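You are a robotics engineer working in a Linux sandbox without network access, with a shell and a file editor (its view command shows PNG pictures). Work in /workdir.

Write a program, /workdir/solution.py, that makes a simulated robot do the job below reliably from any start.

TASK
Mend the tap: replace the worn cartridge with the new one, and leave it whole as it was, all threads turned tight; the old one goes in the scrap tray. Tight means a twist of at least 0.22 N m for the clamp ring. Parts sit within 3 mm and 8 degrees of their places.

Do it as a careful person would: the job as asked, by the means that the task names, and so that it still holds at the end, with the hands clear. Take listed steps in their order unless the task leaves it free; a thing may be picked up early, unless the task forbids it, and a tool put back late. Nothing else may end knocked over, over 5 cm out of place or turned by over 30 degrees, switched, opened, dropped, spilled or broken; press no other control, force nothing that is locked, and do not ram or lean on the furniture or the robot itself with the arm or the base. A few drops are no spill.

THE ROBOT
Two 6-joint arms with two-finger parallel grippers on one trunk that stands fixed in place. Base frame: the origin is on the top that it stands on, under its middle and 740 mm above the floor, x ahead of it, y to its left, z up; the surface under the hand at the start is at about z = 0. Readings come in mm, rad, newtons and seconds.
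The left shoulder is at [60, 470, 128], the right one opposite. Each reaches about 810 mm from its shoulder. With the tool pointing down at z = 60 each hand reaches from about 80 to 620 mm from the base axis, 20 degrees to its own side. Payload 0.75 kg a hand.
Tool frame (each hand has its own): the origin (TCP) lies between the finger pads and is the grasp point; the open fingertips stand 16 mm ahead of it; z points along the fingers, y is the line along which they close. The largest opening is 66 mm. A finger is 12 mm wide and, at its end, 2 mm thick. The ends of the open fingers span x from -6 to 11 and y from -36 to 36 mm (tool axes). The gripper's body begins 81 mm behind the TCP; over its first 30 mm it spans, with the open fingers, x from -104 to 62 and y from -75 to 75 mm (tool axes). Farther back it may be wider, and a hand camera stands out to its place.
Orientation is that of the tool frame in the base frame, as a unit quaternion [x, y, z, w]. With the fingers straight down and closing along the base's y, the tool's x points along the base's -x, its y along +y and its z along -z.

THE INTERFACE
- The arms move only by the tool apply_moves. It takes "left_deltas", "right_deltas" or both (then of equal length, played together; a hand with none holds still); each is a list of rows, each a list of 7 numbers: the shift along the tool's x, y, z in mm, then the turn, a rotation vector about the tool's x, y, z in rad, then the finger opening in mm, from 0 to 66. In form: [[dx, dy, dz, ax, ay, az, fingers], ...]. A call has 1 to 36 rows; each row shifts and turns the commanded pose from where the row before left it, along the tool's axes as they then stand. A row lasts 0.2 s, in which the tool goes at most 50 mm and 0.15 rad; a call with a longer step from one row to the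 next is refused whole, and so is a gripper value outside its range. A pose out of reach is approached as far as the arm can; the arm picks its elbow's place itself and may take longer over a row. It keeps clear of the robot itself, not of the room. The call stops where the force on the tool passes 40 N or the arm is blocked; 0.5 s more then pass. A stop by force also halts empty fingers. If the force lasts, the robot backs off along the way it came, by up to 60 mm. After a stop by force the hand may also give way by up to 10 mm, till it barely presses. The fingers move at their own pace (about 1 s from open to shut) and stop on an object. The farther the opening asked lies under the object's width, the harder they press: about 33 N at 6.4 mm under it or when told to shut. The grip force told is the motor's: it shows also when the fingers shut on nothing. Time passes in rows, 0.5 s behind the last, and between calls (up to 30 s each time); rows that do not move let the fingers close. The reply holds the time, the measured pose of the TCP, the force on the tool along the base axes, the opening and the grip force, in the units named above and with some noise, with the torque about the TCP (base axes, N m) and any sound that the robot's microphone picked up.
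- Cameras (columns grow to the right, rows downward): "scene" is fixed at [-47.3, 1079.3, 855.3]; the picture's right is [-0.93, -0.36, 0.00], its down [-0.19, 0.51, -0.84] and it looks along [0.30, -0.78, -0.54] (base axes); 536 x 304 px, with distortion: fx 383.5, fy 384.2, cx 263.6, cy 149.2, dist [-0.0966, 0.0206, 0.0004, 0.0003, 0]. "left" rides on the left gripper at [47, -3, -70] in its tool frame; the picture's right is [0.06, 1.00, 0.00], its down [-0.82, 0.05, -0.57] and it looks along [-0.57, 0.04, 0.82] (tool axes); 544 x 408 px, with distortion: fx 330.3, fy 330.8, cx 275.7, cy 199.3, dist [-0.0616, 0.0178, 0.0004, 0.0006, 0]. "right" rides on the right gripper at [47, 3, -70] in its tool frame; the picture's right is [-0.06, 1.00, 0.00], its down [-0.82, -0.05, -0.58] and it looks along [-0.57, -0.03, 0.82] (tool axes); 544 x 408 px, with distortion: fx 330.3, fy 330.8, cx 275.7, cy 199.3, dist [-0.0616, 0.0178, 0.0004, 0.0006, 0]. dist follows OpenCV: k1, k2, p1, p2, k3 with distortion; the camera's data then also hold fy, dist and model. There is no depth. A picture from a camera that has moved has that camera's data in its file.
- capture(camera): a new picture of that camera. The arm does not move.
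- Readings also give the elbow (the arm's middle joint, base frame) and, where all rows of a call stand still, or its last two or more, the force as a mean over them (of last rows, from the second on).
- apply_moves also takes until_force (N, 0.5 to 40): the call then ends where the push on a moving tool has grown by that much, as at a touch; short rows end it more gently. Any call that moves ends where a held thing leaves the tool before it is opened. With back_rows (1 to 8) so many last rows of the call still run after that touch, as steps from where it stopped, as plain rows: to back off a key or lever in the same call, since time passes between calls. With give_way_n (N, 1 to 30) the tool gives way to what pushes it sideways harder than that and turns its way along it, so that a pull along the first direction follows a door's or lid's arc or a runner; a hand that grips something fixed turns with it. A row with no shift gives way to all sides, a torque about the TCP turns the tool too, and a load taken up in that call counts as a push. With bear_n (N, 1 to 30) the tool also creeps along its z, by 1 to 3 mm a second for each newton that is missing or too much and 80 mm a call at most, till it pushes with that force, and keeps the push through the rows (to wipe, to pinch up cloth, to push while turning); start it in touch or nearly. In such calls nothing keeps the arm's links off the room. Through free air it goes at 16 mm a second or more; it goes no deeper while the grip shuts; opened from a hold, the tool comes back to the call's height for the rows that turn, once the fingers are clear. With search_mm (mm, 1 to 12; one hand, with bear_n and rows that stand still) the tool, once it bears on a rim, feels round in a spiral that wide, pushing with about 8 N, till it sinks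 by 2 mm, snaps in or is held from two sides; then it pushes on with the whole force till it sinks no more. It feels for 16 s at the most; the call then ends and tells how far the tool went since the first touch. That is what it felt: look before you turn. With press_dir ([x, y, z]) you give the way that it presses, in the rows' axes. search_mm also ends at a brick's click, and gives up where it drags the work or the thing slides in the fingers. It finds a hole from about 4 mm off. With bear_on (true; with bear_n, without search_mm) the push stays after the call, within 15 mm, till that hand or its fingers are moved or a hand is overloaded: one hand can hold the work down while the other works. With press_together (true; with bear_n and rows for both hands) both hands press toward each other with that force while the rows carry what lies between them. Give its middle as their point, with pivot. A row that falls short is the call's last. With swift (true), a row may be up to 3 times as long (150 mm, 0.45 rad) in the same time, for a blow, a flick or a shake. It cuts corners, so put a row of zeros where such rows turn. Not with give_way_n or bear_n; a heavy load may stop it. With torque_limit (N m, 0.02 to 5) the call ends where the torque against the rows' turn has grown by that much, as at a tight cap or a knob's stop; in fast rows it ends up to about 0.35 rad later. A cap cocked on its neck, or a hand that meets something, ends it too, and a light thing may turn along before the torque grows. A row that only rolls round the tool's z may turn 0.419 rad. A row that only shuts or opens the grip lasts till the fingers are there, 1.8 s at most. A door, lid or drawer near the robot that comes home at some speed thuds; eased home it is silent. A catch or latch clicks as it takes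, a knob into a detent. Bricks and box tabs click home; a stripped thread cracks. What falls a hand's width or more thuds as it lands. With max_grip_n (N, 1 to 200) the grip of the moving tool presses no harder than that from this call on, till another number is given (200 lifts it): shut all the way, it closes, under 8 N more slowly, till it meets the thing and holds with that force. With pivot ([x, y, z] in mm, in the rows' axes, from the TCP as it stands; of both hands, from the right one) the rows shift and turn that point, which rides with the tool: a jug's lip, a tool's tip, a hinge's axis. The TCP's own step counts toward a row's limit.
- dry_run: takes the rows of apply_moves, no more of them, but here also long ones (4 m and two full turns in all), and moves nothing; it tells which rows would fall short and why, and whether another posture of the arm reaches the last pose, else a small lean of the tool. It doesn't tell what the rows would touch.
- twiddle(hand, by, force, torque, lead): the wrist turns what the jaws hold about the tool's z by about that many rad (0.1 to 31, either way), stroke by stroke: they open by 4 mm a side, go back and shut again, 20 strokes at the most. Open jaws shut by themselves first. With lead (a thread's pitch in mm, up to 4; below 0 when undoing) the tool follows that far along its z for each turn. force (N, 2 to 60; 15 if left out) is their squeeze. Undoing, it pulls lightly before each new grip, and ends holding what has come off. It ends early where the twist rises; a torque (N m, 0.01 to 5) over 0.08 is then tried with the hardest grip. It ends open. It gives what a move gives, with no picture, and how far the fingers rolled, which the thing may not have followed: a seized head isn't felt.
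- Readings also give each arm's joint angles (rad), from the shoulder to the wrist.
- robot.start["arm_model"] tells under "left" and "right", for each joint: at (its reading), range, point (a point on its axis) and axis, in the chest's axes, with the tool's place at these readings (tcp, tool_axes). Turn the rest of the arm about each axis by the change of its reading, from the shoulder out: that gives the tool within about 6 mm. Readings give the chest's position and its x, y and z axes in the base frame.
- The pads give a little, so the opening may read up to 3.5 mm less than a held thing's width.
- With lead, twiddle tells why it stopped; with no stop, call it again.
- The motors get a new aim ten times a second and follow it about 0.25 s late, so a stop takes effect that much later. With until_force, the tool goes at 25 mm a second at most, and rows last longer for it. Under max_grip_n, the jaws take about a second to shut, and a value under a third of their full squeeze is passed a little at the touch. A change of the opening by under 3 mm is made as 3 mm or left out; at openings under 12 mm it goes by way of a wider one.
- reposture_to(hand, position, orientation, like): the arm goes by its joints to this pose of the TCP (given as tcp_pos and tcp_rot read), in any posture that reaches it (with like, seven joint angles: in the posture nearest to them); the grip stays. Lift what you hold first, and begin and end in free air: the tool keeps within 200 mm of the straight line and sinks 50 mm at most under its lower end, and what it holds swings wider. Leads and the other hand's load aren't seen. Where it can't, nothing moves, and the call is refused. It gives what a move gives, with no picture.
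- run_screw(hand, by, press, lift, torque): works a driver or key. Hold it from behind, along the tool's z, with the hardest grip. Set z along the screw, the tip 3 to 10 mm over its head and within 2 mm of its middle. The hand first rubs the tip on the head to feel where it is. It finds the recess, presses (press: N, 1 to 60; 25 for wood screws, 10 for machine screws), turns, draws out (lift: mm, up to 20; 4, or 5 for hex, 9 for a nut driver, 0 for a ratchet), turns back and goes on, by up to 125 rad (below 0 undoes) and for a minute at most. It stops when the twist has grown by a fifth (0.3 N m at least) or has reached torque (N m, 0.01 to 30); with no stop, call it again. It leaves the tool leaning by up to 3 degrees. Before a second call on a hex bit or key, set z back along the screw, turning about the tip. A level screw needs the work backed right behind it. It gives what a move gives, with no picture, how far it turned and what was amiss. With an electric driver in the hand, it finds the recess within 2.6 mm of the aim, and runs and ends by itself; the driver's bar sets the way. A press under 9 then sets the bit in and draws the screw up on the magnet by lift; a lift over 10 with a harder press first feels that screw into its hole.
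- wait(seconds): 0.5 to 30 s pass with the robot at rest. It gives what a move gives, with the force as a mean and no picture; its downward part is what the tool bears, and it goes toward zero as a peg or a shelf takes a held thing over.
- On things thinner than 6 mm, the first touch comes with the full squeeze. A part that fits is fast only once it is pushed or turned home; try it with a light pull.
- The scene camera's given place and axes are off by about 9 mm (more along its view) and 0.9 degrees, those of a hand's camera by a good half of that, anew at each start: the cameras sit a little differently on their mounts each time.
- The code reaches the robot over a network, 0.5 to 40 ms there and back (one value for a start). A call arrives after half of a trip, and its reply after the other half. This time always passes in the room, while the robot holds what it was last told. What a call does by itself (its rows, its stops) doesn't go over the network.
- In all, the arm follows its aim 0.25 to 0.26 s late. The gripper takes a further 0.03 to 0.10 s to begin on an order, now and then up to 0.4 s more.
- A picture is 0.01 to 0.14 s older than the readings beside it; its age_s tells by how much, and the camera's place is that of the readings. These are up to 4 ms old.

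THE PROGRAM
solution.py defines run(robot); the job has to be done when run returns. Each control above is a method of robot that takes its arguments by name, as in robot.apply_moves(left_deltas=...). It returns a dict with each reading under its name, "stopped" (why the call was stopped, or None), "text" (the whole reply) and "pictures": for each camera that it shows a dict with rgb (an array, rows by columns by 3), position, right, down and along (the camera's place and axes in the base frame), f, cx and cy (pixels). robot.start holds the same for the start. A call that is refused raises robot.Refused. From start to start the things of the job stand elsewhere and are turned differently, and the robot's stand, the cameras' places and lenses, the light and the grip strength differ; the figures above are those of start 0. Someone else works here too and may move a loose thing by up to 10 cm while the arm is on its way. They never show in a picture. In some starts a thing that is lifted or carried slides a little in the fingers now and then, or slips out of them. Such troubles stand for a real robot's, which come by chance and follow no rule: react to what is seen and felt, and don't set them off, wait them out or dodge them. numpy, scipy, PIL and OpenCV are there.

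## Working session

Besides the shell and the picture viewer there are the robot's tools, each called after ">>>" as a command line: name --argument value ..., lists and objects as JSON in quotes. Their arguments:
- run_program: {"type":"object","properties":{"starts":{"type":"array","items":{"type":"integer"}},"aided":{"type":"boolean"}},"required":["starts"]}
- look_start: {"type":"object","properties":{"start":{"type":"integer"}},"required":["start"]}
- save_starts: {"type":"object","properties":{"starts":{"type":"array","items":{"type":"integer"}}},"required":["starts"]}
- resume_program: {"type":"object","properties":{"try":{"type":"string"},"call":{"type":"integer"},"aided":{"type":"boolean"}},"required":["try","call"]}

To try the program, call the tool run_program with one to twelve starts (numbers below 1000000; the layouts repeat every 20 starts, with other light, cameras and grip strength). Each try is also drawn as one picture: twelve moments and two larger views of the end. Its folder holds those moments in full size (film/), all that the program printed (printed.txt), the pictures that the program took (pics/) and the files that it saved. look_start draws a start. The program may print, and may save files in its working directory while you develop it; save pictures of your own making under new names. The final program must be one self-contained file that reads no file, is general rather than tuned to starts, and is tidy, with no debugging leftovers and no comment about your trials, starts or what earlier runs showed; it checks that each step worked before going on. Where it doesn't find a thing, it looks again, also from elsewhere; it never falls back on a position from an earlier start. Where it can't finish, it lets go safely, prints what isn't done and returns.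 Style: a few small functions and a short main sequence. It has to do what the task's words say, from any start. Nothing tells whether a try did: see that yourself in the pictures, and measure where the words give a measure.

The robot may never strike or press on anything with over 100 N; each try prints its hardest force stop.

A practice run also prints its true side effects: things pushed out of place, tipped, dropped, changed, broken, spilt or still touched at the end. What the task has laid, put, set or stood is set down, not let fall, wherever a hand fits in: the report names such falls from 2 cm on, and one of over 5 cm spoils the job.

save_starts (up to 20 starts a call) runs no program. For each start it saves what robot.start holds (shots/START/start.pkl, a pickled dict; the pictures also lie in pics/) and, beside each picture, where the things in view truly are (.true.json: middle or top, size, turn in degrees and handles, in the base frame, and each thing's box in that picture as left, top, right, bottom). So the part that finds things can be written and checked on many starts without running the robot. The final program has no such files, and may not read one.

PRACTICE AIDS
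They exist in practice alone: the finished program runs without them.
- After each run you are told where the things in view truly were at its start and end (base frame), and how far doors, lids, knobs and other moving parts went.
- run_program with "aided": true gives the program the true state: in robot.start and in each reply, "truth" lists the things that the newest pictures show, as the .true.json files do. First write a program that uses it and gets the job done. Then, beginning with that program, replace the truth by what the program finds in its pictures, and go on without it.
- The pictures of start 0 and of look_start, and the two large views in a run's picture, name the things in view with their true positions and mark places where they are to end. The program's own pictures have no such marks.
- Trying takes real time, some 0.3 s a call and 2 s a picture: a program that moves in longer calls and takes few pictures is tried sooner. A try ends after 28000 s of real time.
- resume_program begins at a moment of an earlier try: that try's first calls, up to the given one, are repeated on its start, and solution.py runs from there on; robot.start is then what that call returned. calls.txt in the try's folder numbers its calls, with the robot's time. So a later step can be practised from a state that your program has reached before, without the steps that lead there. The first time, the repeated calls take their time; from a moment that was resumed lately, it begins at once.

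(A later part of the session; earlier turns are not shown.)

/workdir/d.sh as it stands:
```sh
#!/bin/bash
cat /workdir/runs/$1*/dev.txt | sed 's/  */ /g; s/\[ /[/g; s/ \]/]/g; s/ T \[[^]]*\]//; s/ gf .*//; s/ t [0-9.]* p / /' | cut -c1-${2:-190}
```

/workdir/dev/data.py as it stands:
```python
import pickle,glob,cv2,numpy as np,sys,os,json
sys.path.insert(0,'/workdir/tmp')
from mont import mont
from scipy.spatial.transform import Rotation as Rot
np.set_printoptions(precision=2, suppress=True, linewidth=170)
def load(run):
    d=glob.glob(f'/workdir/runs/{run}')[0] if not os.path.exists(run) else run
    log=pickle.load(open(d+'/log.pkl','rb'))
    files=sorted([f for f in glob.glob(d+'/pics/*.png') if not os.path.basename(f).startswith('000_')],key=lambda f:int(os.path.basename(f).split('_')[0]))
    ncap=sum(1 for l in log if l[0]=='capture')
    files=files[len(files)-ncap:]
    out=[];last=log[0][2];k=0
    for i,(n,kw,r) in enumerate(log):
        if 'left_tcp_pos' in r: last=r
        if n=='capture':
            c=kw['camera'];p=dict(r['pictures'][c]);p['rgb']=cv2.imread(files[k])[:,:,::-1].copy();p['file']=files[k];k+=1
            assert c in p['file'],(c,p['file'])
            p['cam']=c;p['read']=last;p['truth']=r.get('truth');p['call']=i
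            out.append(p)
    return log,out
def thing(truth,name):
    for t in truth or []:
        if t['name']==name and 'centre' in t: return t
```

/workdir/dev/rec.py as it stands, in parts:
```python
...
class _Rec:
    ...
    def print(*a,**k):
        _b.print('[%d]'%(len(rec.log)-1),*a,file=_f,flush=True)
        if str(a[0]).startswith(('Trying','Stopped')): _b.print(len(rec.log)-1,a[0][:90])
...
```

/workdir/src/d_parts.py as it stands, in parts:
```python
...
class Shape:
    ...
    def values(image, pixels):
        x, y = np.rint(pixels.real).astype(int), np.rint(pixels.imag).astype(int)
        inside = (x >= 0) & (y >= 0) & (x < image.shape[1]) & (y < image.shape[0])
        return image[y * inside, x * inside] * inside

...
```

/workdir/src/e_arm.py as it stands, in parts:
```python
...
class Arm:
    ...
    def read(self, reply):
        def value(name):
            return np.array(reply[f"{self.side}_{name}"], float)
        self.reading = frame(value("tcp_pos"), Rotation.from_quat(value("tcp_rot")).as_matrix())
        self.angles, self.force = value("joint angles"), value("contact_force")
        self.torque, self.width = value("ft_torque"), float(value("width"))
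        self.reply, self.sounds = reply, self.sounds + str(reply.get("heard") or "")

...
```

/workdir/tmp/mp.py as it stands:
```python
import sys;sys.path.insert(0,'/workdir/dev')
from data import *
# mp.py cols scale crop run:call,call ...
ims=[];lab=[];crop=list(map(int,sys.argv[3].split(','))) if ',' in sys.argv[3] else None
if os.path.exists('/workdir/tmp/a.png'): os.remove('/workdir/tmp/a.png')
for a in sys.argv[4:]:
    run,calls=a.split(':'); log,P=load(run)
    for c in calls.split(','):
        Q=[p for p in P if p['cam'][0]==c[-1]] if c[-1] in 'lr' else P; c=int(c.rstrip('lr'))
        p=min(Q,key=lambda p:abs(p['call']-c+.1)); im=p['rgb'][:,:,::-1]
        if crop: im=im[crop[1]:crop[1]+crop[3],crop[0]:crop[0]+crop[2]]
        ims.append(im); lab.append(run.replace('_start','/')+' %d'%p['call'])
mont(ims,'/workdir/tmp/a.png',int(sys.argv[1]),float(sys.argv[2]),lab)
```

```bash
cd /workdir && ./d.sh 022_start4 140 | awk -F'[][]' '$2>=255' | cut -c1-140; for r in 11 12 13; do echo == $r; ./d.sh 022_start$r 130 | grep -E "tight|!!|Trying|find_tap" ; done
```

```text
[256] held new l 0.62 [-73. -79. 0.2] tilt [-0.3 -0.1] ERR [0.4 -0.4 0.5] yaw 0 | true tilt 0 hand [2.5 0.2 63.9]
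[260] held new l 0.60 [0.5 -10.4 142.] tilt [-0.2 1.6] ERR [-0.1 -0.4 0.2] yaw -0 | true tilt 2 hand [2.5 0.3 63.9]
[262] settle 2 [0.11 0.27 0.83] [0.21 -0.25 0.26]
[263] wobble l [2.87 -0.46 168.25] tilt [-0.41 0.36] yaw 0.4 F [1.5 -5.8 7.3] w 7.8
[264] held new l 0.57 [-0.3 -0.4 104.1] tilt [0.5 -0.3] ERR [-0.5 -0.6 0.4] yaw -2 | true tilt 0 hand [2.8 0.5 64.2]
[265] wobble l [2.84 -0.29 161.87] tilt [-0.52 0.47] yaw 0.8 F [1.1 -3. 7.5] w 7.8
[266] held new l 0.58 [-0.5 -0.3 97.7] tilt [0.7 -0.2] ERR [-0.6 -0.4 -0.] yaw -2 | true tilt 1 hand [2.9 0.6 64.2]
[267] wobble l [2.66 -0.34 156.37] tilt [-0.64 0.35] yaw 0.7 F [0.7 -4.6 13.3] w 7.8
[268] held new l 0.57 [-0.2 -0.4 92.6] tilt [-0. -0.1] ERR [-0.7 -0.5 0.8] yaw -0 | true tilt 0 hand [2.5 0.6 63.8]
[269] lower l [2.57 -0.14 156.29] tilt [-0.98 0.23] yaw 0.6 F [-1.2 2.1 14.4] w 7.8
[270] lower l [2.56 -0.14 156.3] tilt [-1.21 0.12] yaw 0.6 F [-0.8 1.6 20.8] w 8.0
[271] lower l [2.67 -0.23 156.31] tilt [-1.44 0.] yaw 0.6 F [-1.3 3.2 27.] w 8.0
[278] settle 2 [-0.71 -0.53 0.1] [0.07 -0.03 -0.22]
[279] locate new l 0.57 [-0.3 -0.7 92.7] tilt [0.1 0.1] ERR [-0.7 -0.6 0.9] yaw -0 | true tilt 0 
[279] KEEP 279
[279] BRING ring to_tap
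[283] locate ring l 0.69 [105.4 3. 0.] tilt [-0. -0.] ERR [0.4 -1. 0.] yaw 0 | true tilt 0 
[286] locate ring l -0.27 [99. -3.2 -1.4] tilt [0. -0.] ERR [13. 71.8 -1.4] yaw 0 | true tilt 0 
[286] Trying again: the ring is no longer where it was.
[290] BRING ring to_tap
[292] locate ring l -0.28 [106.5 -0.3 0.] tilt [-0. 0.] ERR [20.5 74.7 0.] yaw 0 | true tilt 0 
[292] locate ring l 0.68 [86.1 -75.6 0.] tilt [-0. -0.] ERR [0.1 -0.6 0.] yaw 0 | true tilt 0 
[295] locate ring l 0.60 [86.4 -74.8 1.] tilt [-0. -0.] ERR [0.4 0.2 1.] yaw 0 | true tilt 0 
[298] settle 3 [0.98 0.48 0.59] [-0.13 -0.22 0.03]
[299] locate ring l 0.63 [86.4 -74.5 1.] tilt [-0. -0.] ERR [0.4 0.5 1.] yaw 0 | true tilt 0 
[301] held ring l 0.60 [86.3 -75.5 1.1] tilt [0.2 0.2] ERR [0.4 -0.4 1.1] yaw 0 | true tilt 0 hand [1.8 -0.2 25.2]
[306] held ring l 0.55 [-0.7 -0.5 181.4] tilt [-0.1 0.4] ERR [-0.8 -0.4 0.4] yaw 0 | true tilt 1 hand [1.7 -0.2 25.2]
[308] settle 2 [0.67 0.27 0.23] [-0.05 0.19 -0.29]
[309] wobble l [1.52 -0.25 147.03] tilt [0.71 -0.18] yaw -14.9 F [2. -2.8 3.8] w 42.0
[310] held ring l 0.52 [-0.1 0.5 121.9] tilt [-0.1 -0.7] ERR [-1.1 0.3 0.9] yaw 0 | true tilt 1 hand [1.8 -0. 25.2]
[311] wobble l [1.19 -1.09 136.93] tilt [0.47 -0.28] yaw -15.1 F [0.4 -1.3 2.7] w 42.0
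[312] held ring l 0.52 [-0.4 -0.4 111.7] tilt [-0.1 -0.6] ERR [-0.5 0.4 0.7] yaw 0 | true tilt 1 hand [1.8 0. 25.2]
[313] wobble l [1.35 -0.51 128.42] tilt [0.48 -0.29] yaw -14.7 F [0.6 -1.9 11.4] w 42.0
[314] held ring l 0.51 [-0.1 0. 103.] tilt [0.1 -0.1] ERR [-0.1 -0. 1.] yaw 0 | true tilt 0 hand [1.6 -0.1 25.4]
[317] stroke l [-0.85 -0.26 124.53] tilt [0.74 0.03] yaw 68.3 F [0.4 -3.5 7.2] w 42.4
[323] stroke l [-0.02 1.84 125.17] tilt [0. 0.09] yaw 68.5 F [3.7 -10.7 1.2] w 42.0
[330] stroke l [-0.93 0.76 128.08] tilt [-0.09 0.03] yaw 68.3 F [-2.6 7.5 0.8] w 42.2
[334] stroke l [-1.34 -0.44 126.57] tilt [-0.03 -0.07] yaw 67.9 F [-3.1 4.3 -0.2] w 42.2
[335] !! stopped in row 30 (left hand): the torque grew by the amount asked; the commanded pose is now the measured one 
[336] tight -0.21 [0.06 0.1 0.08] l [0.7 -0.66 125.29] tilt [-0.24 -0.15] yaw 160.3 F [2.2 -4.4 3.7] w 42.0
[337] tight 0.02 [0.06 0.1 0.08] l [0.7 -0.66 125.29] tilt [-0.24 -0.14] yaw 160.3 F [2.3 -5.3 3.8] w 42.0
[338] tight 0.18 [0.06 0.1 0.08] l [0.7 -0.66 125.29] tilt [-0.24 -0.14] yaw 160.3 F [2.3 -4.9 3.1] w 42.0
[339] tight 0.27 [0.06 0.1 0.08] l [0.7 -0.65 125.29] tilt [-0.24 -0.15] yaw 160.3 F [-1.2 0.1 0.3] w 42.0
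[340] tight 0.44 [0.06 0.1 0.08] l [0.69 -0.64 125.29] tilt [-0.23 -0.03] yaw 160.1 F [-1. 1.3 -0.5] w 42.0
[341] tight 0.49 [0.06 0.1 0.08] l [0.8 -0.65 125.3] tilt [-0.33 0.09] yaw 159.3 F [-1.8 0.6 -0.3] w 42.0
[347] settle 2 [-0.64 -0.15 0.14] [-0.28 0.23 -0.04]
[348] locate ring l 0.53 [-0.6 -0.3 98.9] tilt [0.3 0.] ERR [-0.5 -0.2 0.9] yaw 0 | true tilt 0 
[348] KEEP 348
[348] BRING shroud to_tap
[352] locate shroud l 0.46 [32.1 199.6 -0.] tilt [0. -0.] ERR [2.1 -0.4 -0.] yaw 0 | true tilt 0 
[355] locate shroud l 0.49 [31. 200.1 1.1] tilt [0. 0.] ERR [1. 0.1 1.1] yaw 0 | true tilt 0 
[357] settle 2 [0.3 -1.08 -0.11] [0.01 -0.03 0.2]
[358] locate shroud l 0.55 [30.7 200.7 0.8] tilt [0. 0.] ERR [0.7 0.7 0.8] yaw 0 | true tilt 0 
[360] held shroud l 0.57 [30.8 201.2 0.9] tilt [-0.2 -0.1] ERR [0.7 0.2 0.9] yaw 0 | true tilt 0 hand [2.2 -0. 35.]
[364] held shroud l 0.53 [-10.8 0.1 176.2] tilt [-0.1 0.1] ERR [-0.9 0.1 0.2] yaw 0 | true tilt 0 hand [2.1 -0.1 35.]
[366] settle 2 [-0.5 -0.35 0.46] [0.19 -0.22 0.34]
[367] wobble l [2.79 -0.31 161.71] tilt [0.27 0.46] yaw -0.1 F [0.5 -3. 4.6] w 48.2
[368] held shroud l 0.51 [0.5 -0.2 126.7] tilt [-0. -0.2] ERR [-0.6 -0.3 0.7] yaw 0 | true tilt 0 hand [2.1 -0. 35.1]
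[369] wobble l [2.85 -0.48 150.93] tilt [0.05 0.57] yaw -0.2 F [-0.1 -2.1 3.8] w 48.2
[370] held shroud l 0.52 [0.5 -0.5 115.8] tilt [0. 0.1] ERR [-0.5 -0.4 -0.2] yaw -0 | true tilt 0 hand [2. -0. 35.1]
[371] wobble l [2.92 -0.1 139.59] tilt [0.28 0.44] yaw -0.4 F [1.1 -3.3 3.4] w 48.2
[372] held shroud l 0.46 [0.7 -0.2 104.5] tilt [-0.2 0.1] ERR [0.6 -0.1 0.5] yaw 0 | true tilt 0 hand [2. -0.3 35.1]
[373] wobble l [2.4 -0.34 129.8] tilt [0.06 0.42] yaw -0.2 F [-0.1 -2.3 3.6] w 48.2
[374] held shroud l 0.42 [0.2 -0.3 94.7] tilt [-0.2 -0.1] ERR [0.1 -0.3 -0.3] yaw -0 | true tilt 0 hand [2. 0. 35.1]
[379] settle 2 [-0.68 -0.46 -0.97] [-0.05 0.22 0.04]
[380] lower l [3.57 0.23 161.07] tilt [0.05 -0.22] yaw -0.0 F [-0.5 -1.5 4.8] w 34.0
[381] lower l [3.62 0.42 155.96] tilt [0.05 -0.22] yaw 0.0 F [1.4 -3.1 5.7] w 34.0
[382] lower l [3.94 0.09 155.69] tilt [-0.3 -0.34] yaw 0.0 F [2. -5.1 13.7] w 34.0
[383] lower l [4.25 0.01 155.51] tilt [-0.64 -0.45] yaw 0.0 F [0.2 -2.1 18.8] w 34.2
[384] !! snap
[384] lower l [3.95 0.41 154.61] tilt [-0.75 -0.46] yaw 0.0 F [0. 0.6 22.3] w 35.0
[385] lower l [3.94 0.29 154.74] tilt [-1.1 -0.56] yaw 0.0 F [-1.7 2.1 30.] w 35.4
[386] lower l [3.95 0.3 154.85] tilt [-1.44 -0.79] yaw 0.0 F [-2.3 3.2 37.1] w 35.6
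[392] settle 2 [-0.24 0.54 -0.5] [-0.05 0.11 -0.02]
[393] locate shroud l 0.40 [-0.8 -0.2 92.] tilt [1.5 0.] ERR [-0.3 -0.2 -0.] yaw 0 | true tilt 0 
[393] KEEP 393
[393] BRING lever to_tap
[397] locate lever l 0.50 [-30.5 127.4 -0.] tilt [0. -0.] ERR [0.5 -1.1 0.] yaw -0 | true tilt 0 
[400] locate lever l 0.46 [-30.5 128.3 0.9] tilt [0. -0.] ERR [0.5 -0.3 0.9] yaw 0 | true tilt 0 
[401] settle 1 [0.25 -0.74 0.63] [-0.64 0.54 -0.45]
[402] locate lever l 0.50 [-30.4 128.7 0.6] tilt [-0. -0.] ERR [0.6 -0. 0.6] yaw 0 | true tilt 0 
[404] held lever l 0.45 [-30. 129.2 0.2] tilt [-1. 0.2] ERR [0.7 0.4 -0.4] yaw -0 | true tilt 0 hand [1.5 -0.2 24.5]
[408] held lever l 0.45 [-7.7 -3.3 180.3] tilt [1.5 0.9] ERR [-1.2 -0.6 0.1] yaw 0 | true tilt 1 hand [2.4 -0.4 24.2]
[410] settle 2 [0.47 0.11 -0.64] [-0.02 0.15 -0.05]
[411] wobble l [1.45 -0.76 177.16] tilt [1.32 -0.77] yaw -0.0 F [1.6 -5.8 3.9] w 41.8
[412] held lever l 0.46 [-0.3 -0.6 152.9] tilt [-0.5 -0.3] ERR [-0.5 -0.7 0.6] yaw 0 | true tilt 1 hand [2.1 -0.4 24.2]
[413] wobble l [1.78 -1.08 167.53] tilt [1.32 -0.88] yaw -0.1 F [0.5 -2.6 2.8] w 41.8
[414] held lever l 0.44 [0.2 -0.7 143.2] tilt [-0.9 -0.7] ERR [-0.1 0.1 -0.3] yaw 0 | true tilt 1 hand [1.9 -0.2 24.3]
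[415] wobble l [1.7 -0.88 165.04] tilt [0.87 -1.] yaw 0.2 F [-0.4 1. 10.4] w 41.8
[416] held lever l 0.45 [0.4 -0.5 140.7] tilt [-1.4 -0.6] ERR [-0. 0.1 -0.] yaw 0 | true tilt 1 hand [1.7 -0. 24.3]
[421] settle 2 [-0.34 0.42 0.09] [0.19 0.19 -0.16]
[422] lower l [3.37 -0.26 188.12] tilt [-0.19 -0.2] yaw 0.2 F [1.2 -1.6 5.3] w 20.0
[423] lower l [3.58 -0.67 185.32] tilt [-0.19 -0.2] yaw 0.2 F [-0.3 -1.6 5.4] w 20.0
[424] lower l [3.81 -0.36 183.11] tilt [-0.19 -0.09] yaw 0.3 F [1.3 -5.2 13.5] w 20.0
[425] lower l [3.81 -0.47 183.24] tilt [-0.76 -0.31] yaw 0.3 F [1.7 -4.8 16.1] w 20.4
[426] lower l [3.8 -0.27 183.36] tilt [-1.22 -0.54] yaw 0.3 F [0.6 -1.9 21.9] w 20.6
[427] lower l [3.82 -0.26 183.48] tilt [-1.56 -0.66] yaw 0.3 F [-0.2 0. 26.4] w 21.0
[428] lower l [3.84 -0.26 183.61] tilt [-2.02 -0.77] yaw 0.4 F [0.1 -1. 32.5] w 21.2
[429] lower l [3.84 -0.25 183.63] tilt [-2.37 -0.88] yaw 0.2 F [-1. 1.9 39.4] w 21.6
[435] settle 2 [0.66 -0.54 -0.6] [-0.27 -0.14 0.3]
[436] locate lever l 0.47 [0.1 -0.3 141.1] tilt [-2.7 -0.2] ERR [-0.7 -0.7 0.6] yaw -0 | true tilt 2 
[436] KEEP 436
[436] BRING worn cartridge to_tray
[441] tray True [-19.49 -182.04 0.] [-21. -180. 0.5] yaw 122 tilt 0
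== 11
[5] find_tap left 0.3461517 [192. -9. 0.] 0.0
[7] find_tap left 0.70908856 [198. -21. 0.] 0.0
[93] !! pop
[345] !! stopped in row 30 (left hand): the torque grew by the amount asked; the commanded pose is now the measured one 
[346] tight 0.10 [0.05 0.02 0.04] l [-1.58 1.08 128.13] tilt [-0.35 0.3] yaw 152.2 F [-0.9 3.4 0.3] w 42.0
[347] tight 0.24 [0.05 0.02 0.04] l [-1.58 1.08 128.13] tilt [-0.37 0.19] yaw 152.1 F [-0.7 0.6 -0.1] w 42.0
[348] tight 0.39 [0.05 0.02 0.04] l [-1.58 1.08 128.13] tilt [-0.37 0.19] yaw 152.0 F [-0.9 0.7 0.5] w 42.0
[349] tight 0.53 [0.05 0.02 0.04] l [-1.58 1.08 128.13] tilt [-0.37 0.19] yaw 151.7 F [-1. -1.9 0.2] w 42.0
[406] !! snap
== 12
[5] find_tap left 0.60144866 [288. 84. 0.] 0.0
[7] find_tap left 0.71833366 [294. 84. 0.] 0.0
[93] !! pop
[317] !! stopped in row 30 (left hand): the torque grew by the amount asked; the commanded pose is now the measured one 
[318] tight -0.31 [0.1 0.15 0.08] l [-0.34 -0.15 124.94] tilt [-0.14 0.05] yaw 173.7 F [-0.6 1.4 -0.1] w 42.2
[319] tight -0.16 [0.1 0.15 0.08] l [-0.34 -0.15 124.94] tilt [-0.14 0.05] yaw 173.9 F [0.4 0.8 -1.2] w 42.2
[320] tight 0.07 [0.1 0.15 0.08] l [-0.34 -0.15 124.94] tilt [-0.14 0.05] yaw 173.9 F [-1.6 1.9 -0.8] w 42.2
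[321] tight 0.23 [0.1 0.15 0.08] l [-0.34 -0.15 124.94] tilt [-0.14 0.05] yaw 173.9 F [-1.2 1.6 -0.7] w 42.2
[322] tight 0.37 [0.1 0.15 0.08] l [-0.24 -0.15 124.94] tilt [-0.14 0.05] yaw 173.7 F [-1.9 2. -1.2] w 42.2
[323] tight 0.54 [0.1 0.15 0.08] l [-0.26 -0.16 124.93] tilt [-0.25 0.3] yaw 173.4 F [-4.1 4.9 -3.4] w 42.2
[366] !! snap
== 13
[5] find_tap left 0.49321795 [303. 24. 0.] 0.0
[7] find_tap left 0.51460314 [294. 12. 0.] 0.0
[93] !! pop
[314] !! stopped in row 30 (left hand): the torque grew by the amount asked; the commanded pose is now the measured one 
[315] tight -0.01 [0.1 0.05 0.06] l [-1.63 0.26 126.51] tilt [-0.16 0.13] yaw 163.7 F [0.9 -1.8 0.5] w 42.1
[316] tight 0.20 [0.1 0.05 0.06] l [-1.63 0.26 126.51] tilt [-0.16 0.12] yaw 163.6 F [-0.9 0.2 -0.6] w 42.1
[317] tight 0.33 [0.1 0.05 0.06] l [-1.63 0.26 126.51] tilt [-0.15 0.12] yaw 163.5 F [1.3 -4.1 1.5] w 42.1
[318] tight 0.51 [0.1 0.05 0.06] l [-1.63 0.26 126.51] tilt [-0.13 0.23] yaw 163.3 F [0.3 -2.7 2.3] w 42.1
[368] !! snap
```

>>> run_program --starts '[100,101,102,105,106,107,108,109,110,114,115,116]' --aided true

```text
start 100: the program ran to its end; ended at 543 s after 391 calls; force stops 0; side effects: monobloc nut on the floor; picture: runs/023_start100/film.png
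truly, at the start (base frame, mm): new cartridge middle [324.0, -30.0, 33.0], turned 45.0 degrees; tap lever middle [320.0, 100.0, 157.0], turned -90.0 degrees; chrome shroud middle [350.0, 100.0, 115.0], turned -90.0 degrees; scrap tray top [197.0, -61.0, 4.0], turned -176.0 degrees; leaflet middle [562.0, 222.0, 133.0], turned -95.0 degrees; scrap tray middle [197.0, -61.0, 13.0], turned -176.0 degrees
truly, at the end (base frame, mm): new cartridge middle [349.0, 100.0, 125.0], turned -89.0 degrees; tap lever middle [290.0, 231.0, 18.0], turned -90.0 degrees; clamp ring middle [-171.0, 1282.0, -718.0], turned 56.0 degrees; chrome shroud middle [319.0, 321.0, 23.0], turned -91.0 degrees; worn cartridge middle [203.0, -68.0, 37.0], turned -91.0 degrees; scrap tray top [197.0, -61.0, 4.0], turned -176.0 degrees; leaflet middle [563.0, 222.0, 133.0], turned -95.0 degrees; scrap tray middle [197.0, -61.0, 13.0], turned -176.0 degrees
311 Trying again: the left arm did not get there: stopped in row 9 (left hand): the held thing
326 Trying again: the ring is nowhere to be seen.
342 Trying again: the ring is nowhere to be seen.
359 Trying again: the ring is nowhere to be seen.
375 Trying again: the ring is nowhere to be seen.
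391 Trying again: the ring is nowhere to be seen.
391 Stopped, as the ring is nowhere to be seen. Not done:

start 101: the program ran to its end; ended at 733 s after 453 calls; force stops 0; side effects: none; picture: runs/023_start101/film.png
truly, at the start (base frame, mm): new cartridge middle [292.0, -30.0, 33.0], turned 141.0 degrees; tap lever middle [270.0, 100.0, 157.0], turned -90.0 degrees; chrome shroud middle [300.0, 100.0, 115.0], turned -90.0 degrees; scrap tray top [145.0, -19.0, 4.0], turned -69.0 degrees; leaflet middle [630.0, 228.0, 133.0], turned -93.0 degrees; scrap tray middle [145.0, -19.0, 13.0], turned -69.0 degrees
truly, at the end (base frame, mm): tap lever middle [270.0, 100.0, 157.0], turned -89.0 degrees; worn cartridge middle [149.0, -17.0, 37.0], turned -90.0 degrees; scrap tray top [145.0, -19.0, 4.0], turned -69.0 degrees; scrap tray middle [145.0, -19.0, 13.0], turned -69.0 degrees

start 102: the program ran to its end; ended at 27 s after 23 calls; force stops 0; side effects: none; picture: runs/023_start102/film.png
truly, at the start (base frame, mm): new cartridge middle [171.0, -132.0, 33.0], turned 35.0 degrees; tap lever middle [170.0, 0.0, 157.0], turned -90.0 degrees; chrome shroud middle [200.0, 0.0, 115.0], turned -90.0 degrees; scrap tray top [117.0, -246.0, 4.0], turned 43.0 degrees; leaflet middle [474.0, 275.0, 133.0], turned -77.0 degrees; scrap tray middle [117.0, -246.0, 13.0], turned 43.0 degrees
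truly, at the end (base frame, mm): new cartridge middle [171.0, -132.0, 33.0], turned 35.0 degrees; tap lever middle [170.0, 0.0, 157.0], turned -90.0 degrees; chrome shroud middle [200.0, 0.0, 115.0], turned -90.0 degrees; scrap tray top [117.0, -246.0, 4.0], turned 43.0 degrees; scrap tray middle [117.0, -246.0, 13.0], turned 43.0 degrees; leaflet middle [474.0, 275.0, 133.0], turned -77.0 degrees
23 Stopped, as the tap is nowhere to be seen. Not done:

start 105: the program ran to its end; ended at 688 s after 421 calls; force stops 0; side effects: none; picture: runs/023_start105/film.png
truly, at the start (base frame, mm): new cartridge middle [224.0, 34.0, 33.0], turned -104.0 degrees; tap lever middle [320.0, 100.0, 157.0], turned -90.0 degrees; chrome shroud middle [350.0, 100.0, 115.0], turned -90.0 degrees; scrap tray top [322.0, -135.0, 4.0], turned 174.0 degrees; scrap tray middle [322.0, -135.0, 13.0], turned 174.0 degrees; leaflet middle [604.0, 371.0, 133.0], turned -96.0 degrees
truly, at the end (base frame, mm): tap lever middle [320.0, 100.0, 157.0], turned -90.0 degrees; chrome shroud middle [350.0, 100.0, 115.0], turned -91.0 degrees; worn cartridge middle [317.0, -133.0, 37.0], turned -90.0 degrees; scrap tray top [322.0, -135.0, 4.0], turned 174.0 degrees; scrap tray middle [322.0, -135.0, 13.0], turned 174.0 degrees

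start 106: the program ran to its end; ended at 724 s after 449 calls; force stops 0; side effects: none; picture: runs/023_start106/film.png
truly, at the start (base frame, mm): new cartridge middle [121.0, -149.0, 33.0], turned 149.0 degrees; tap lever middle [270.0, 100.0, 157.0], turned -90.0 degrees; chrome shroud middle [300.0, 100.0, 115.0], turned -90.0 degrees; scrap tray top [253.0, -135.0, 4.0], turned 100.0 degrees; scrap tray middle [253.0, -135.0, 13.0], turned 100.0 degrees; leaflet middle [596.0, 342.0, 133.0], turned -77.0 degrees
truly, at the end (base frame, mm): tap lever middle [270.0, 100.0, 157.0], turned -90.0 degrees; chrome shroud middle [300.0, 100.0, 115.0], turned -91.0 degrees; worn cartridge middle [251.0, -139.0, 37.0], turned -92.0 degrees; scrap tray top [253.0, -135.0, 4.0], turned 100.0 degrees; scrap tray middle [253.0, -135.0, 13.0], turned 100.0 degrees; leaflet middle [596.0, 342.0, 133.0], turned -77.0 degrees
290 Trying again: the left arm did not get there: stopped in row 5 (left hand): the held thing

start 107: the program ran to its end; ended at 664 s after 422 calls; force stops 0; side effects: none; picture: runs/023_start107/film.png
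truly, at the start (base frame, mm): new cartridge middle [218.0, -82.0, 33.0], turned -178.0 degrees; tap lever middle [220.0, 100.0, 157.0], turned -90.0 degrees; chrome shroud middle [250.0, 100.0, 115.0], turned -90.0 degrees; scrap tray top [257.0, -230.0, 4.0], turned -122.0 degrees; leaflet middle [486.0, 223.0, 133.0], turned -109.0 degrees; scrap tray middle [257.0, -230.0, 13.0], turned -122.0 degrees
truly, at the end (base frame, mm): tap lever middle [220.0, 101.0, 157.0], turned -91.0 degrees; chrome shroud middle [250.0, 100.0, 115.0], turned -90.0 degrees; worn cartridge middle [256.0, -227.0, 37.0], turned -86.0 degrees; scrap tray top [257.0, -230.0, 4.0], turned -122.0 degrees; scrap tray middle [257.0, -230.0, 13.0], turned -122.0 degrees; leaflet middle [486.0, 223.0, 133.0], turned -109.0 degrees

start 108: the program ran to its end; ended at 661 s after 403 calls; force stops 0; side effects: none; picture: runs/023_start108/film.png
truly, at the start (base frame, mm): new cartridge middle [285.0, -36.0, 33.0], turned 162.0 degrees; tap lever middle [220.0, 100.0, 157.0], turned -90.0 degrees; chrome shroud middle [250.0, 100.0, 115.0], turned -90.0 degrees; scrap tray top [137.0, -86.0, 4.0], turned 25.0 degrees; leaflet middle [480.0, 394.0, 133.0], turned -82.0 degrees; scrap tray middle [137.0, -86.0, 13.0], turned 25.0 degrees
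truly, at the end (base frame, mm): tap lever middle [220.0, 100.0, 157.0], turned -90.0 degrees; chrome shroud middle [250.0, 100.0, 115.0], turned -90.0 degrees; worn cartridge middle [137.0, -77.0, 37.0], turned -89.0 degrees; scrap tray top [137.0, -86.0, 4.0], turned 25.0 degrees; scrap tray middle [137.0, -86.0, 13.0], turned 25.0 degrees; leaflet middle [480.0, 394.0, 133.0], turned -82.0 degrees

start 109: the program ran to its end; ended at 691 s after 432 calls; force stops 0; side effects: none; picture: runs/023_start109/film.png
truly, at the start (base frame, mm): new cartridge middle [172.0, -9.0, 33.0], turned 156.0 degrees; tap lever middle [320.0, 100.0, 157.0], turned -90.0 degrees; chrome shroud middle [350.0, 100.0, 115.0], turned -90.0 degrees; scrap tray top [293.0, -173.0, 4.0], turned 176.0 degrees; scrap tray middle [293.0, -173.0, 13.0], turned 176.0 degrees; leaflet middle [683.0, 272.0, 133.0], turned -92.0 degrees
truly, at the end (base frame, mm): tap lever middle [320.0, 99.0, 157.0], turned -88.0 degrees; chrome shroud middle [350.0, 100.0, 115.0], turned -92.0 degrees; worn cartridge middle [287.0, -171.0, 37.0], turned -91.0 degrees; scrap tray top [293.0, -173.0, 4.0], turned 176.0 degrees; scrap tray middle [293.0, -173.0, 13.0], turned 176.0 degrees

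start 110: the program ran to its end; ended at 690 s after 434 calls; force stops 0; side effects: none; picture: runs/023_start110/film.png
truly, at the start (base frame, mm): new cartridge middle [245.0, -16.0, 33.0], turned -164.0 degrees; tap lever middle [220.0, 100.0, 157.0], turned -90.0 degrees; chrome shroud middle [250.0, 100.0, 115.0], turned -90.0 degrees; scrap tray top [156.0, -208.0, 4.0], turned -62.0 degrees; leaflet middle [547.0, 250.0, 133.0], turned -94.0 degrees; scrap tray middle [156.0, -208.0, 13.0], turned -62.0 degrees
truly, at the end (base frame, mm): tap lever middle [220.0, 101.0, 157.0], turned -91.0 degrees; chrome shroud middle [250.0, 100.0, 115.0], turned -91.0 degrees; worn cartridge middle [159.0, -217.0, 37.0], turned -88.0 degrees; scrap tray top [156.0, -208.0, 4.0], turned -62.0 degrees; scrap tray middle [156.0, -208.0, 13.0], turned -62.0 degrees; leaflet middle [547.0, 250.0, 133.0], turned -94.0 degrees
336 Trying again: the shroud is no longer where it was.

start 114: the program ran to its end; ended at 736 s after 459 calls; force stops 0; side effects: none; picture: runs/023_start114/film.png
truly, at the start (base frame, mm): new cartridge middle [137.0, -153.0, 33.0], turned 92.0 degrees; tap lever middle [220.0, 100.0, 157.0], turned -90.0 degrees; chrome shroud middle [250.0, 100.0, 115.0], turned -90.0 degrees; scrap tray top [272.0, -130.0, 4.0], turned -54.0 degrees; scrap tray middle [272.0, -130.0, 13.0], turned -54.0 degrees; leaflet middle [390.0, 371.0, 133.0], turned -73.0 degrees
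truly, at the end (base frame, mm): tap lever middle [220.0, 99.0, 157.0], turned -89.0 degrees; chrome shroud middle [250.0, 100.0, 115.0], turned -89.0 degrees; worn cartridge middle [271.0, -128.0, 37.0], turned -99.0 degrees; scrap tray top [272.0, -130.0, 4.0], turned -54.0 degrees; leaflet middle [390.0, 371.0, 133.0], turned -73.0 degrees; scrap tray middle [272.0, -130.0, 13.0], turned -54.0 degrees

start 115: the program ran to its end; ended at 652 s after 423 calls; force stops 0; side effects: none; picture: runs/023_start115/film.png
truly, at the start (base frame, mm): new cartridge middle [245.0, -54.0, 33.0], turned -175.0 degrees; tap lever middle [220.0, 100.0, 157.0], turned -90.0 degrees; chrome shroud middle [250.0, 100.0, 115.0], turned -90.0 degrees; scrap tray top [89.0, -135.0, 4.0], turned -100.0 degrees; leaflet middle [448.0, 249.0, 133.0], turned -91.0 degrees
truly, at the end (base frame, mm): tap lever middle [220.0, 100.0, 157.0], turned -90.0 degrees; chrome shroud middle [250.0, 100.0, 115.0], turned -90.0 degrees; worn cartridge middle [93.0, -132.0, 37.0], turned -90.0 degrees; scrap tray top [89.0, -135.0, 4.0], turned -100.0 degrees; leaflet middle [448.0, 249.0, 133.0], turned -91.0 degrees; scrap tray middle [89.0, -135.0, 13.0], turned -100.0 degrees

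start 116: the program ran to its end; ended at 717 s after 456 calls; force stops 0; side effects: none; picture: runs/023_start116/film.png
truly, at the start (base frame, mm): new cartridge middle [153.0, -130.0, 33.0], turned -9.0 degrees; tap lever middle [320.0, 100.0, 157.0], turned -90.0 degrees; chrome shroud middle [350.0, 100.0, 115.0], turned -90.0 degrees; scrap tray top [297.0, -129.0, 4.0], turned -146.0 degrees; scrap tray middle [297.0, -129.0, 13.0], turned -146.0 degrees; leaflet middle [527.0, 296.0, 133.0], turned -93.0 degrees
truly, at the end (base frame, mm): tap lever middle [320.0, 100.0, 157.0], turned -91.0 degrees; chrome shroud middle [350.0, 100.0, 115.0], turned -90.0 degrees; worn cartridge middle [296.0, -132.0, 37.0], turned -91.0 degrees; scrap tray top [297.0, -129.0, 4.0], turned -146.0 degrees; scrap tray middle [297.0, -129.0, 13.0], turned -146.0 degrees; leaflet middle [527.0, 296.0, 133.0], turned -93.0 degrees
```

```bash
cd /workdir; ./d.sh 023_start100 140 | awk -F'[][]' '$2>=295 && $2<=326'; echo; ./d.sh 023_start106 140 | awk -F'[][]' '$2>=275 && $2<=305'; ./d.sh 023_start102 140; python3 - <<'EOF'
import pickle,numpy as np
np.set_printoptions(precision=2,suppress=True,linewidth=200)
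for r,a,b in(('100',307,314),('106',286,293)):
    L=pickle.load(open(f'/workdir/runs/023_start{r}/log.pkl','rb'))
    for i in range(a,b):
        n,k,p=L[i]
        if n=='apply_moves' and 'left_deltas' in k: print(i,p['time_s'],p['left_tcp_pos'],p['left_width'],p['left_gripper_force'],p['left_contact_force'],p.get('heard'),p['stopped'],len(k['left_deltas']),np.array(k['left_deltas'][0]))
EOF
cat runs/023_start106/printed.txt; python3 tmp/mp.py 3 0.75 - 023_start100:309,317,319 023_start106:288,297 023_start102:7
```

```text
[296] settle 1 [0.05 -0.22 -3.15] [0.49 0.49 -0.12]
[297] locate new l 0.53 [-0.4 -0.1 92.5] tilt [-0.1 -0.2] ERR [-1. -0.2 0.8] yaw -0 | true tilt 0 
[297] KEEP 297
[297] BRING ring to_tap
[299] locate ring l 0.69 [60.3 129.6 0.] tilt [-0. -0.] ERR [-0.7 0.6 0.] yaw 0 | true tilt 0 
[302] locate ring l 0.58 [59.9 130.1 1.1] tilt [0. -0.] ERR [-1.1 1.1 1.1] yaw 0 | true tilt 0 
[305] settle 3 [0.23 -1.14 -1.22] [-0.16 0.16 0.19]
[306] locate ring l 0.53 [59.7 130.2 0.5] tilt [-0. -0.] ERR [-1.3 1.2 0.5] yaw 0 | true tilt 0 
[308] held ring l 0.53 [59.7 131. 0.3] tilt [-0.2 0.5] ERR [-1.3 1.1 0.3] yaw 0 | true tilt 0 hand [2.5 -0.3 27.7]
[311] !! stopped in row 9 (left hand): the held thing left the tool; the commanded pose is now the measured one 
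[311] Trying again: the left arm did not get there: stopped in row 9 (left hand): the held thing left the tool; the commanded pose is now th
[313] !! thud
[314] !! thud, thud
[315] BRING ring to_tap
[317] locate ring l -0.18 [17.6 44.9 -0.] tilt [-0. 0.] 
[317] locate ring l 0.04 [9.6 -13.1 -0.] tilt [0. 0.] 
[319] locate ring l -0.06 [13.4 43.6 0.] tilt [-0. -0.] 
[319] locate ring l 0.08 [30.4 -8.9 0.] tilt [-0. 0.] 
[321] locate ring l -0.03 [24.3 44.4 0.] tilt [-0. -0.] 
[321] locate ring l 0.01 [138.9 141.2 0.] tilt [0. -0.] 
[323] locate ring l -0.20 [25.6 35.3 -0.] tilt [-0. -0.] 
[323] locate ring l 0.06 [20.1 -18.4 -0.] tilt [0. 0.] 
[326] locate ring l -0.23 [28.2 49. -0.] tilt [-0. -0.] 
[326] locate ring l -0.01 [132.1 -27.7 -0.] tilt [-0. -0.] 
[326] Trying again: the ring is nowhere to be seen.

[275] settle 2 [0.13 -0.19 0.76] [-0.02 -0.22 0.25]
[276] locate new l 0.57 [-0.4 -0.4 91.9] tilt [0.5 -0.4] ERR [-0.6 -0.6 0.1] yaw 1 | true tilt 0 
[276] KEEP 276
[276] BRING ring to_tap
[279] locate ring l 0.65 [59.8 128.7 -0.] tilt [0. 0.] ERR [-0.2 0.7 -0.] yaw 0 | true tilt 0 
[282] locate ring l 0.57 [59.8 128.2 -0.2] tilt [-0. -0.] ERR [-0.2 0.2 -0.2] yaw 0 | true tilt 0 
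[284] settle 2 [-0.52 0.84 -1.51] [0.03 0.03 0.01]
[285] locate ring l 0.60 [59.6 128.4 -0.1] tilt [-0. -0.] ERR [-0.4 0.4 -0.1] yaw 0 | true tilt 0 
[287] held ring l 0.55 [59.6 127.6 -0.1] tilt [-0.1 -0.1] ERR [-0.4 0.6 -0.1] yaw 0 | true tilt 0 hand [2.9 -0. 26.9]
[290] !! stopped in row 5 (left hand): the held thing left the tool; the commanded pose is now the measured one 
[290] Trying again: the left arm did not get there: stopped in row 5 (left hand): the held thing left the tool; the commanded pose is now th
[294] BRING ring to_tap
[296] locate ring l -0.07 [51.8 98.6 0.] tilt [-0. -0.] ERR [-4.2 -14.4 0.] yaw 0 | true tilt 0 
[296] locate ring l 0.65 [55.4 113.5 0.] tilt [0. -0.] ERR [-0.6 0.5 0.] yaw 0 | true tilt 0 
[299] locate ring l 0.59 [55.4 113.6 -0.1] tilt [0. -0.] ERR [-0.6 0.6 -0.1] yaw 0 | true tilt 0 
[301] settle 2 [-0.83 0.41 0.22] [-0.07 0.04 0.02]
[302] locate ring l 0.58 [55.3 113.6 0.1] tilt [0. -0.] ERR [-0.7 0.6 0.1] yaw 0 | true tilt 0 
[304] held ring l 0.54 [55.3 113.4 0.2] tilt [-0.1 0.2] ERR [-0.7 0.4 0.2] yaw 0 | true tilt 0 hand [3.3 -0.1 25.2]
[2] mount right [5.17 -2.45 -5.44] [0.28 0.23 -0.05]
[4] mount left [3.78 4.45 0.96] [0.58 0. 0.22]
[5] find_tap left 0.3963865 [222. 33. 0.] 0.0
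[7] find_tap left 0.3946315 [222. 21. 0.] 0.0
[9] find_tap left 0.59942365 [222. 27. 0.] 0.0
[11] find_tap left 0.38545132 [222. 21. 0.] 0.0
[13] find_tap left 0.5087231 [222. 33. 0.] 0.0
[15] find_tap left 0.39095077 [222. 21. 0.] 0.0
[17] find_tap left 0.5200108 [228. 24. 0.] 0.0
[19] find_tap left 0.44036865 [219. 18. 0.] 0.0
[21] find_tap left 0.5067401 [222. 36. 0.] 0.0
[23] find_tap left 0.41190267 [222. 21. 0.] 0.0
[23] Stopped, as the tap is nowhere to be seen. Not done: lever to_table, shroud to_table, ring to_table, worn cartridge to_tray, new cartri
307 446.6 [416.3, 234.4, 27.1] 42.2 32.2 [1.8, -2.0, 5.5] None None 2 [0. 0. 0. 0. 0. 0. 0.]
309 447.6 [412.5, 237.5, 28.3] 42.2 32.6 [-2.2, 0.9, -6.7] None None 1 [ -0.04   0.04 -13.89   0.     0.     0.     0.  ]
310 448.4 [415.6, 234.2, 38.7] 43.0 0.7 [0.8, 0.5, -6.9] None None 1 [ -3.73  -2.63 -13.04   0.01  -0.02  -0.     0.  ]
311 451.2 [377.7, 145.5, 163.1] 0.0 23.8 [-1.3, 0.7, -0.4] None stopped in row 9 (left hand): the held thing left the tool; the commanded pose is now the measured one 14 [  5.   -12.8   -6.1    0.    -0.01  -0.     0.  ]
312 452.1 [377.7, 145.5, 163.1] 0.0 22.8 [-0.9, 1.9, -1.2] None None 2 [0. 0. 0. 0. 0. 0. 0.]
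313 453.4 [377.7, 145.6, 163.1] 24.0 0.1 [-2.2, 2.7, -0.9] thud None 2 [ 0.  0.  0.  0.  0.  0. 24.]
286 425.0 [363.5, 226.9, 27.4] 42.2 32.3 [-1.8, 1.2, 4.7] None None 2 [0. 0. 0. 0. 0. 0. 0.]
288 426.1 [359.4, 230.1, 28.5] 42.2 32.0 [0.6, -0.5, -8.4] None None 1 [  0.02   0.02 -14.13   0.     0.     0.     0.  ]
289 426.9 [363.1, 227.0, 41.4] 42.2 32.7 [1.2, -1.9, -6.9] None None 1 [ -3.76  -3.01 -13.18   0.02  -0.02   0.     0.  ]
290 428.7 [345.5, 188.0, 93.9] 0.0 25.1 [-2.4, 0.6, 0.0] None stopped in row 5 (left hand): the held thing left the tool; the commanded pose is now the measured one 14 [  5.74 -12.83  -3.72   0.    -0.     0.01   0.  ]
291 429.6 [345.5, 188.0, 93.9] 0.0 25.1 [-1.6, 1.6, 0.1] None None 2 [0. 0. 0. 0. 0. 0. 0.]
292 430.9 [345.5, 187.9, 93.9] 23.9 0.1 [-1.5, 1.8, 0.0] None None 2 [ 0.  0.  0.  0.  0.  0. 24.]
290 Trying again: the left arm did not get there: stopped in row 5 (left hand): the held thing
```

View /workdir/tmp/a.png

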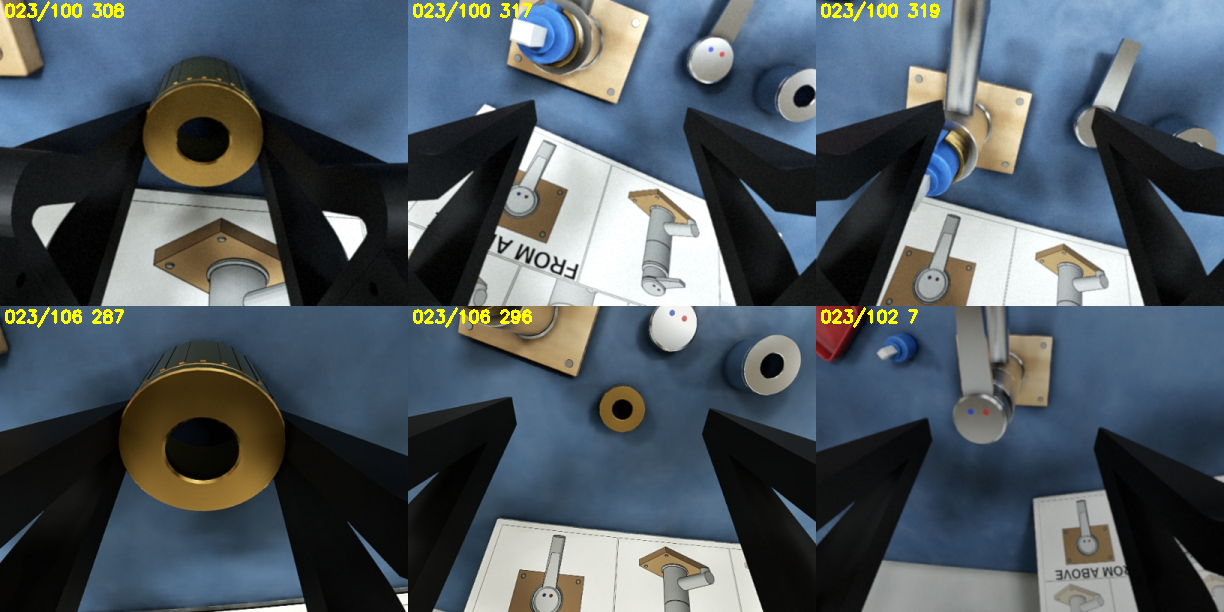

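```bash
cd /workdir && cat > tmp/stat.py <<'EOF'
import sys,glob,re,numpy as np
np.set_printoptions(precision=2,suppress=True,linewidth=200)
S={}
for pat in sys.argv[1:]:
  for d in sorted(glob.glob(f'/workdir/runs/{pat}*')):
    L=open(d+'/dev.txt').read().split('\n'); out=[]
    num=lambda s:[float(x) for x in re.findall(r'-?\d+\.?\d*',s)]
    step=''; fin={}; wob={}; strokes=0
    for i,l in enumerate(L):
        if 'BRING' in l: step=l.split('BRING ')[1]
        if '!!' in l and 'snap' in l:
            m=re.search(r' F \[(.*?)\]',L[i+1]); out.append('snap@%s %s'%(num(m[1])[2] if m else '?',L[i+1].split()[1]))
        elif '!!' in l and not re.search('pop|torque grew',l): out.append(l.split(']')[0][1:]+':'+('left' if 'held thing' in l else 'FORCE' if 'limit' in l else l.split('!!')[1].strip()[:40]))
        if ' tight ' in l: fin['T']=num(l.split('tight')[1])[0]
        if 'stroke' in l and 'to_tap' in step: strokes+=1
        if 'wobble' in l: wob[step.split()[0]]=wob.get(step.split()[0],0)+1
        m=re.search(r'(locate|held) (\w+) (\w) (-?[\d.]+) \[(.*?)\]',l)
        if m:
            p=num(m[5]); S.setdefault((m[1],m[2]),[]).append(float(m[4]))
            if m[1]=='locate' and 'to_tap' in step and p[2]>80: fin[m[2]]=p[2]
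    print(d.split('/')[-1],fin,strokes,list(wob.values()),*out)
for k in sorted(S): print(k,np.sort(S[k])[:8],np.median(S[k]))
EOF
python3 tmp/stat.py 022 023
```

```text
022_start11 {'new': 92.6, 'T': 0.53, 'ring': 98.7, 'shroud': 92.1, 'lever': 140.7} 4 [3, 8, 8, 2] snap@17.5 lower
022_start12 {'new': 93.2, 'T': 0.54, 'ring': 98.4, 'shroud': 91.2, 'lever': 140.2} 4 [3, 3, 4, 3] snap@21.0 lower
022_start13 {'new': 93.4, 'T': 0.51, 'ring': 98.5, 'shroud': 92.0, 'lever': 140.3} 4 [4, 3, 4, 2] snap@23.7 lower
022_start4 {'new': 92.7, 'T': 0.49, 'ring': 98.9, 'shroud': 92.0, 'lever': 141.1} 4 [3, 3, 4, 3] snap@22.3 lower
023_start100 {'new': 92.5} 0 [3] 311:left 313:thud 314:thud, thud
023_start101 {'new': 92.4, 'T': 0.49, 'ring': 98.4, 'shroud': 91.5, 'lever': 140.2} 4 [7, 3, 4, 2] snap@18.0 lower
023_start102 {} 0 []
023_start105 {'new': 92.6, 'T': 0.44, 'ring': 97.7, 'shroud': 91.3, 'lever': 140.1} 4 [3, 3, 4, 3] snap@23.0 lower
023_start106 {'new': 91.9, 'T': 0.52, 'ring': 98.4, 'shroud': 91.7, 'lever': 140.9} 4 [3, 3, 6, 2] 290:left snap@19.3 lower
023_start107 {'new': 92.6, 'T': 0.5, 'ring': 99.2, 'shroud': 92.2, 'lever': 141.4} 4 [3, 3, 4, 3] snap@22.0 lower
023_start108 {'new': 92.1, 'T': 0.48, 'ring': 98.3, 'shroud': 91.4, 'lever': 140.3} 4 [3, 3, 5, 3] snap@26.8 lower
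023_start109 {'new': 92.7, 'T': 0.58, 'ring': 97.9, 'shroud': 91.4, 'lever': 140.9} 4 [3, 3, 4, 2] snap@19.4 lower
023_start110 {'new': 92.0, 'T': 0.4, 'ring': 98.4, 'shroud': 91.9, 'lever': 140.9} 4 [2, 3, 4, 2] snap@21.3 lower
023_start114 {'new': 93.1, 'T': 0.47, 'ring': 98.5, 'shroud': 91.7, 'lever': 140.9} 4 [3, 3, 4, 3] snap@22.2 lower
023_start115 {'new': 92.8, 'T': 0.44, 'ring': 98.1, 'shroud': 91.5, 'lever': 140.0} 4 [2, 3, 4, 3] snap@24.2 lower
023_start116 {'new': 91.9, 'T': 0.52, 'ring': 98.1, 'shroud': 90.9, 'lever': 140.4} 4 [3, 3, 4, 3] snap@25.6 lower
('held', 'lever') [0.41 0.42 0.42 0.42 0.43 0.43 0.43 0.44] 0.49
('held', 'new') [0.46 0.48 0.49 0.49 0.49 0.49 0.49 0.5 ] 0.55
('held', 'ring') [0.43 0.45 0.46 0.46 0.47 0.47 0.47 0.47] 0.54
('held', 'shroud') [0.36 0.41 0.42 0.43 0.43 0.44 0.45 0.45] 0.54
('held', 'worn') [0.37 0.37 0.38 0.38 0.38 0.39 0.39 0.39] 0.44
('locate', 'lever') [0.45 0.45 0.45 0.45 0.45 0.45 0.45 0.46] 0.49
('locate', 'new') [0.34 0.39 0.4  0.4  0.41 0.41 0.42 0.42] 0.52
('locate', 'ring') [-0.28 -0.27 -0.24 -0.24 -0.23 -0.23 -0.2  -0.2 ] 0.52
('locate', 'shroud') [-0.33 -0.26  0.4   0.4   0.4   0.4   0.41  0.42] 0.48
('locate', 'worn') [0.4  0.42 0.43 0.44 0.44 0.44 0.45 0.45] 0.48
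```

```bash
cd /workdir && python3 - <<'EOF'
import pickle,numpy as np,glob
for d in sorted(glob.glob('/workdir/runs/02[23]*')):
    L=pickle.load(open(d+'/log.pkl','rb')); o=[]
    for s in('left','right'):
        g=[p[s+'_gripper_force'] for n,k,p in L if n=='apply_moves' and s+'_deltas' in k and k[s+'_deltas'][-1][6]==0]
        if g:o+=[s,np.sort(g)[:4],np.median(g)]
    print(d[-12:],*o)
EOF
```

```text
/022_start11 left [28.4 29.1 29.1 29.2] 31.8 right [31.2 31.4 31.6 31.7] 31.9
/022_start12 left [30.1 30.2 30.3 30.3] 32.8 right [32.7 32.9 32.9 32.9] 33.0
/022_start13 left [31.6 31.8 32.  32. ] 32.8 right [32.7 32.7 32.7 32.8] 32.9
s/022_start4 left [30.7 31.4 31.4 31.7] 32.7 right [32.5 32.5 32.5 32.8] 33.0
023_start100 left [ 0.7 22.8 23.8 29.7] 32.7 right [32.4 32.5 32.6 32.6] 33.0
023_start101 left [29.9 31.7 31.8 31.8] 32.8 right [32.5 32.7 32.7 32.9] 33.1
023_start102
023_start105 left [30.2 32.1 32.2 32.2] 32.8 right [32.5 32.6 32.8 32.8] 33.0
023_start106 left [25.1 25.1 31.3 31.6] 32.8 right [32.7 32.7 32.7 32.8] 33.0
023_start107 left [31.1 31.4 31.6 31.8] 32.8 right [32.5 32.5 32.6 32.8] 33.0
023_start108 left [30.3 30.7 31.5 31.8] 32.8 right [32.6 32.6 32.8 32.8] 33.1
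023_start109 left [32.  32.1 32.2 32.3] 32.9 right [32.7 32.8 32.8 32.9] 32.9
023_start110 left [30.4 30.7 31.4 31.7] 32.9 right [32.5 32.7 32.7 32.8] 32.9
023_start114 left [32.  32.1 32.1 32.1] 32.9 right [32.7 32.7 32.7 32.8] 33.0
023_start115 left [30.6 31.2 31.8 32. ] 32.75 right [32.4 32.5 32.7 32.7] 33.05
023_start116 left [29.4 30.2 30.8 31. ] 32.8 right [32.6 32.8 32.8 32.8] 33.0
```

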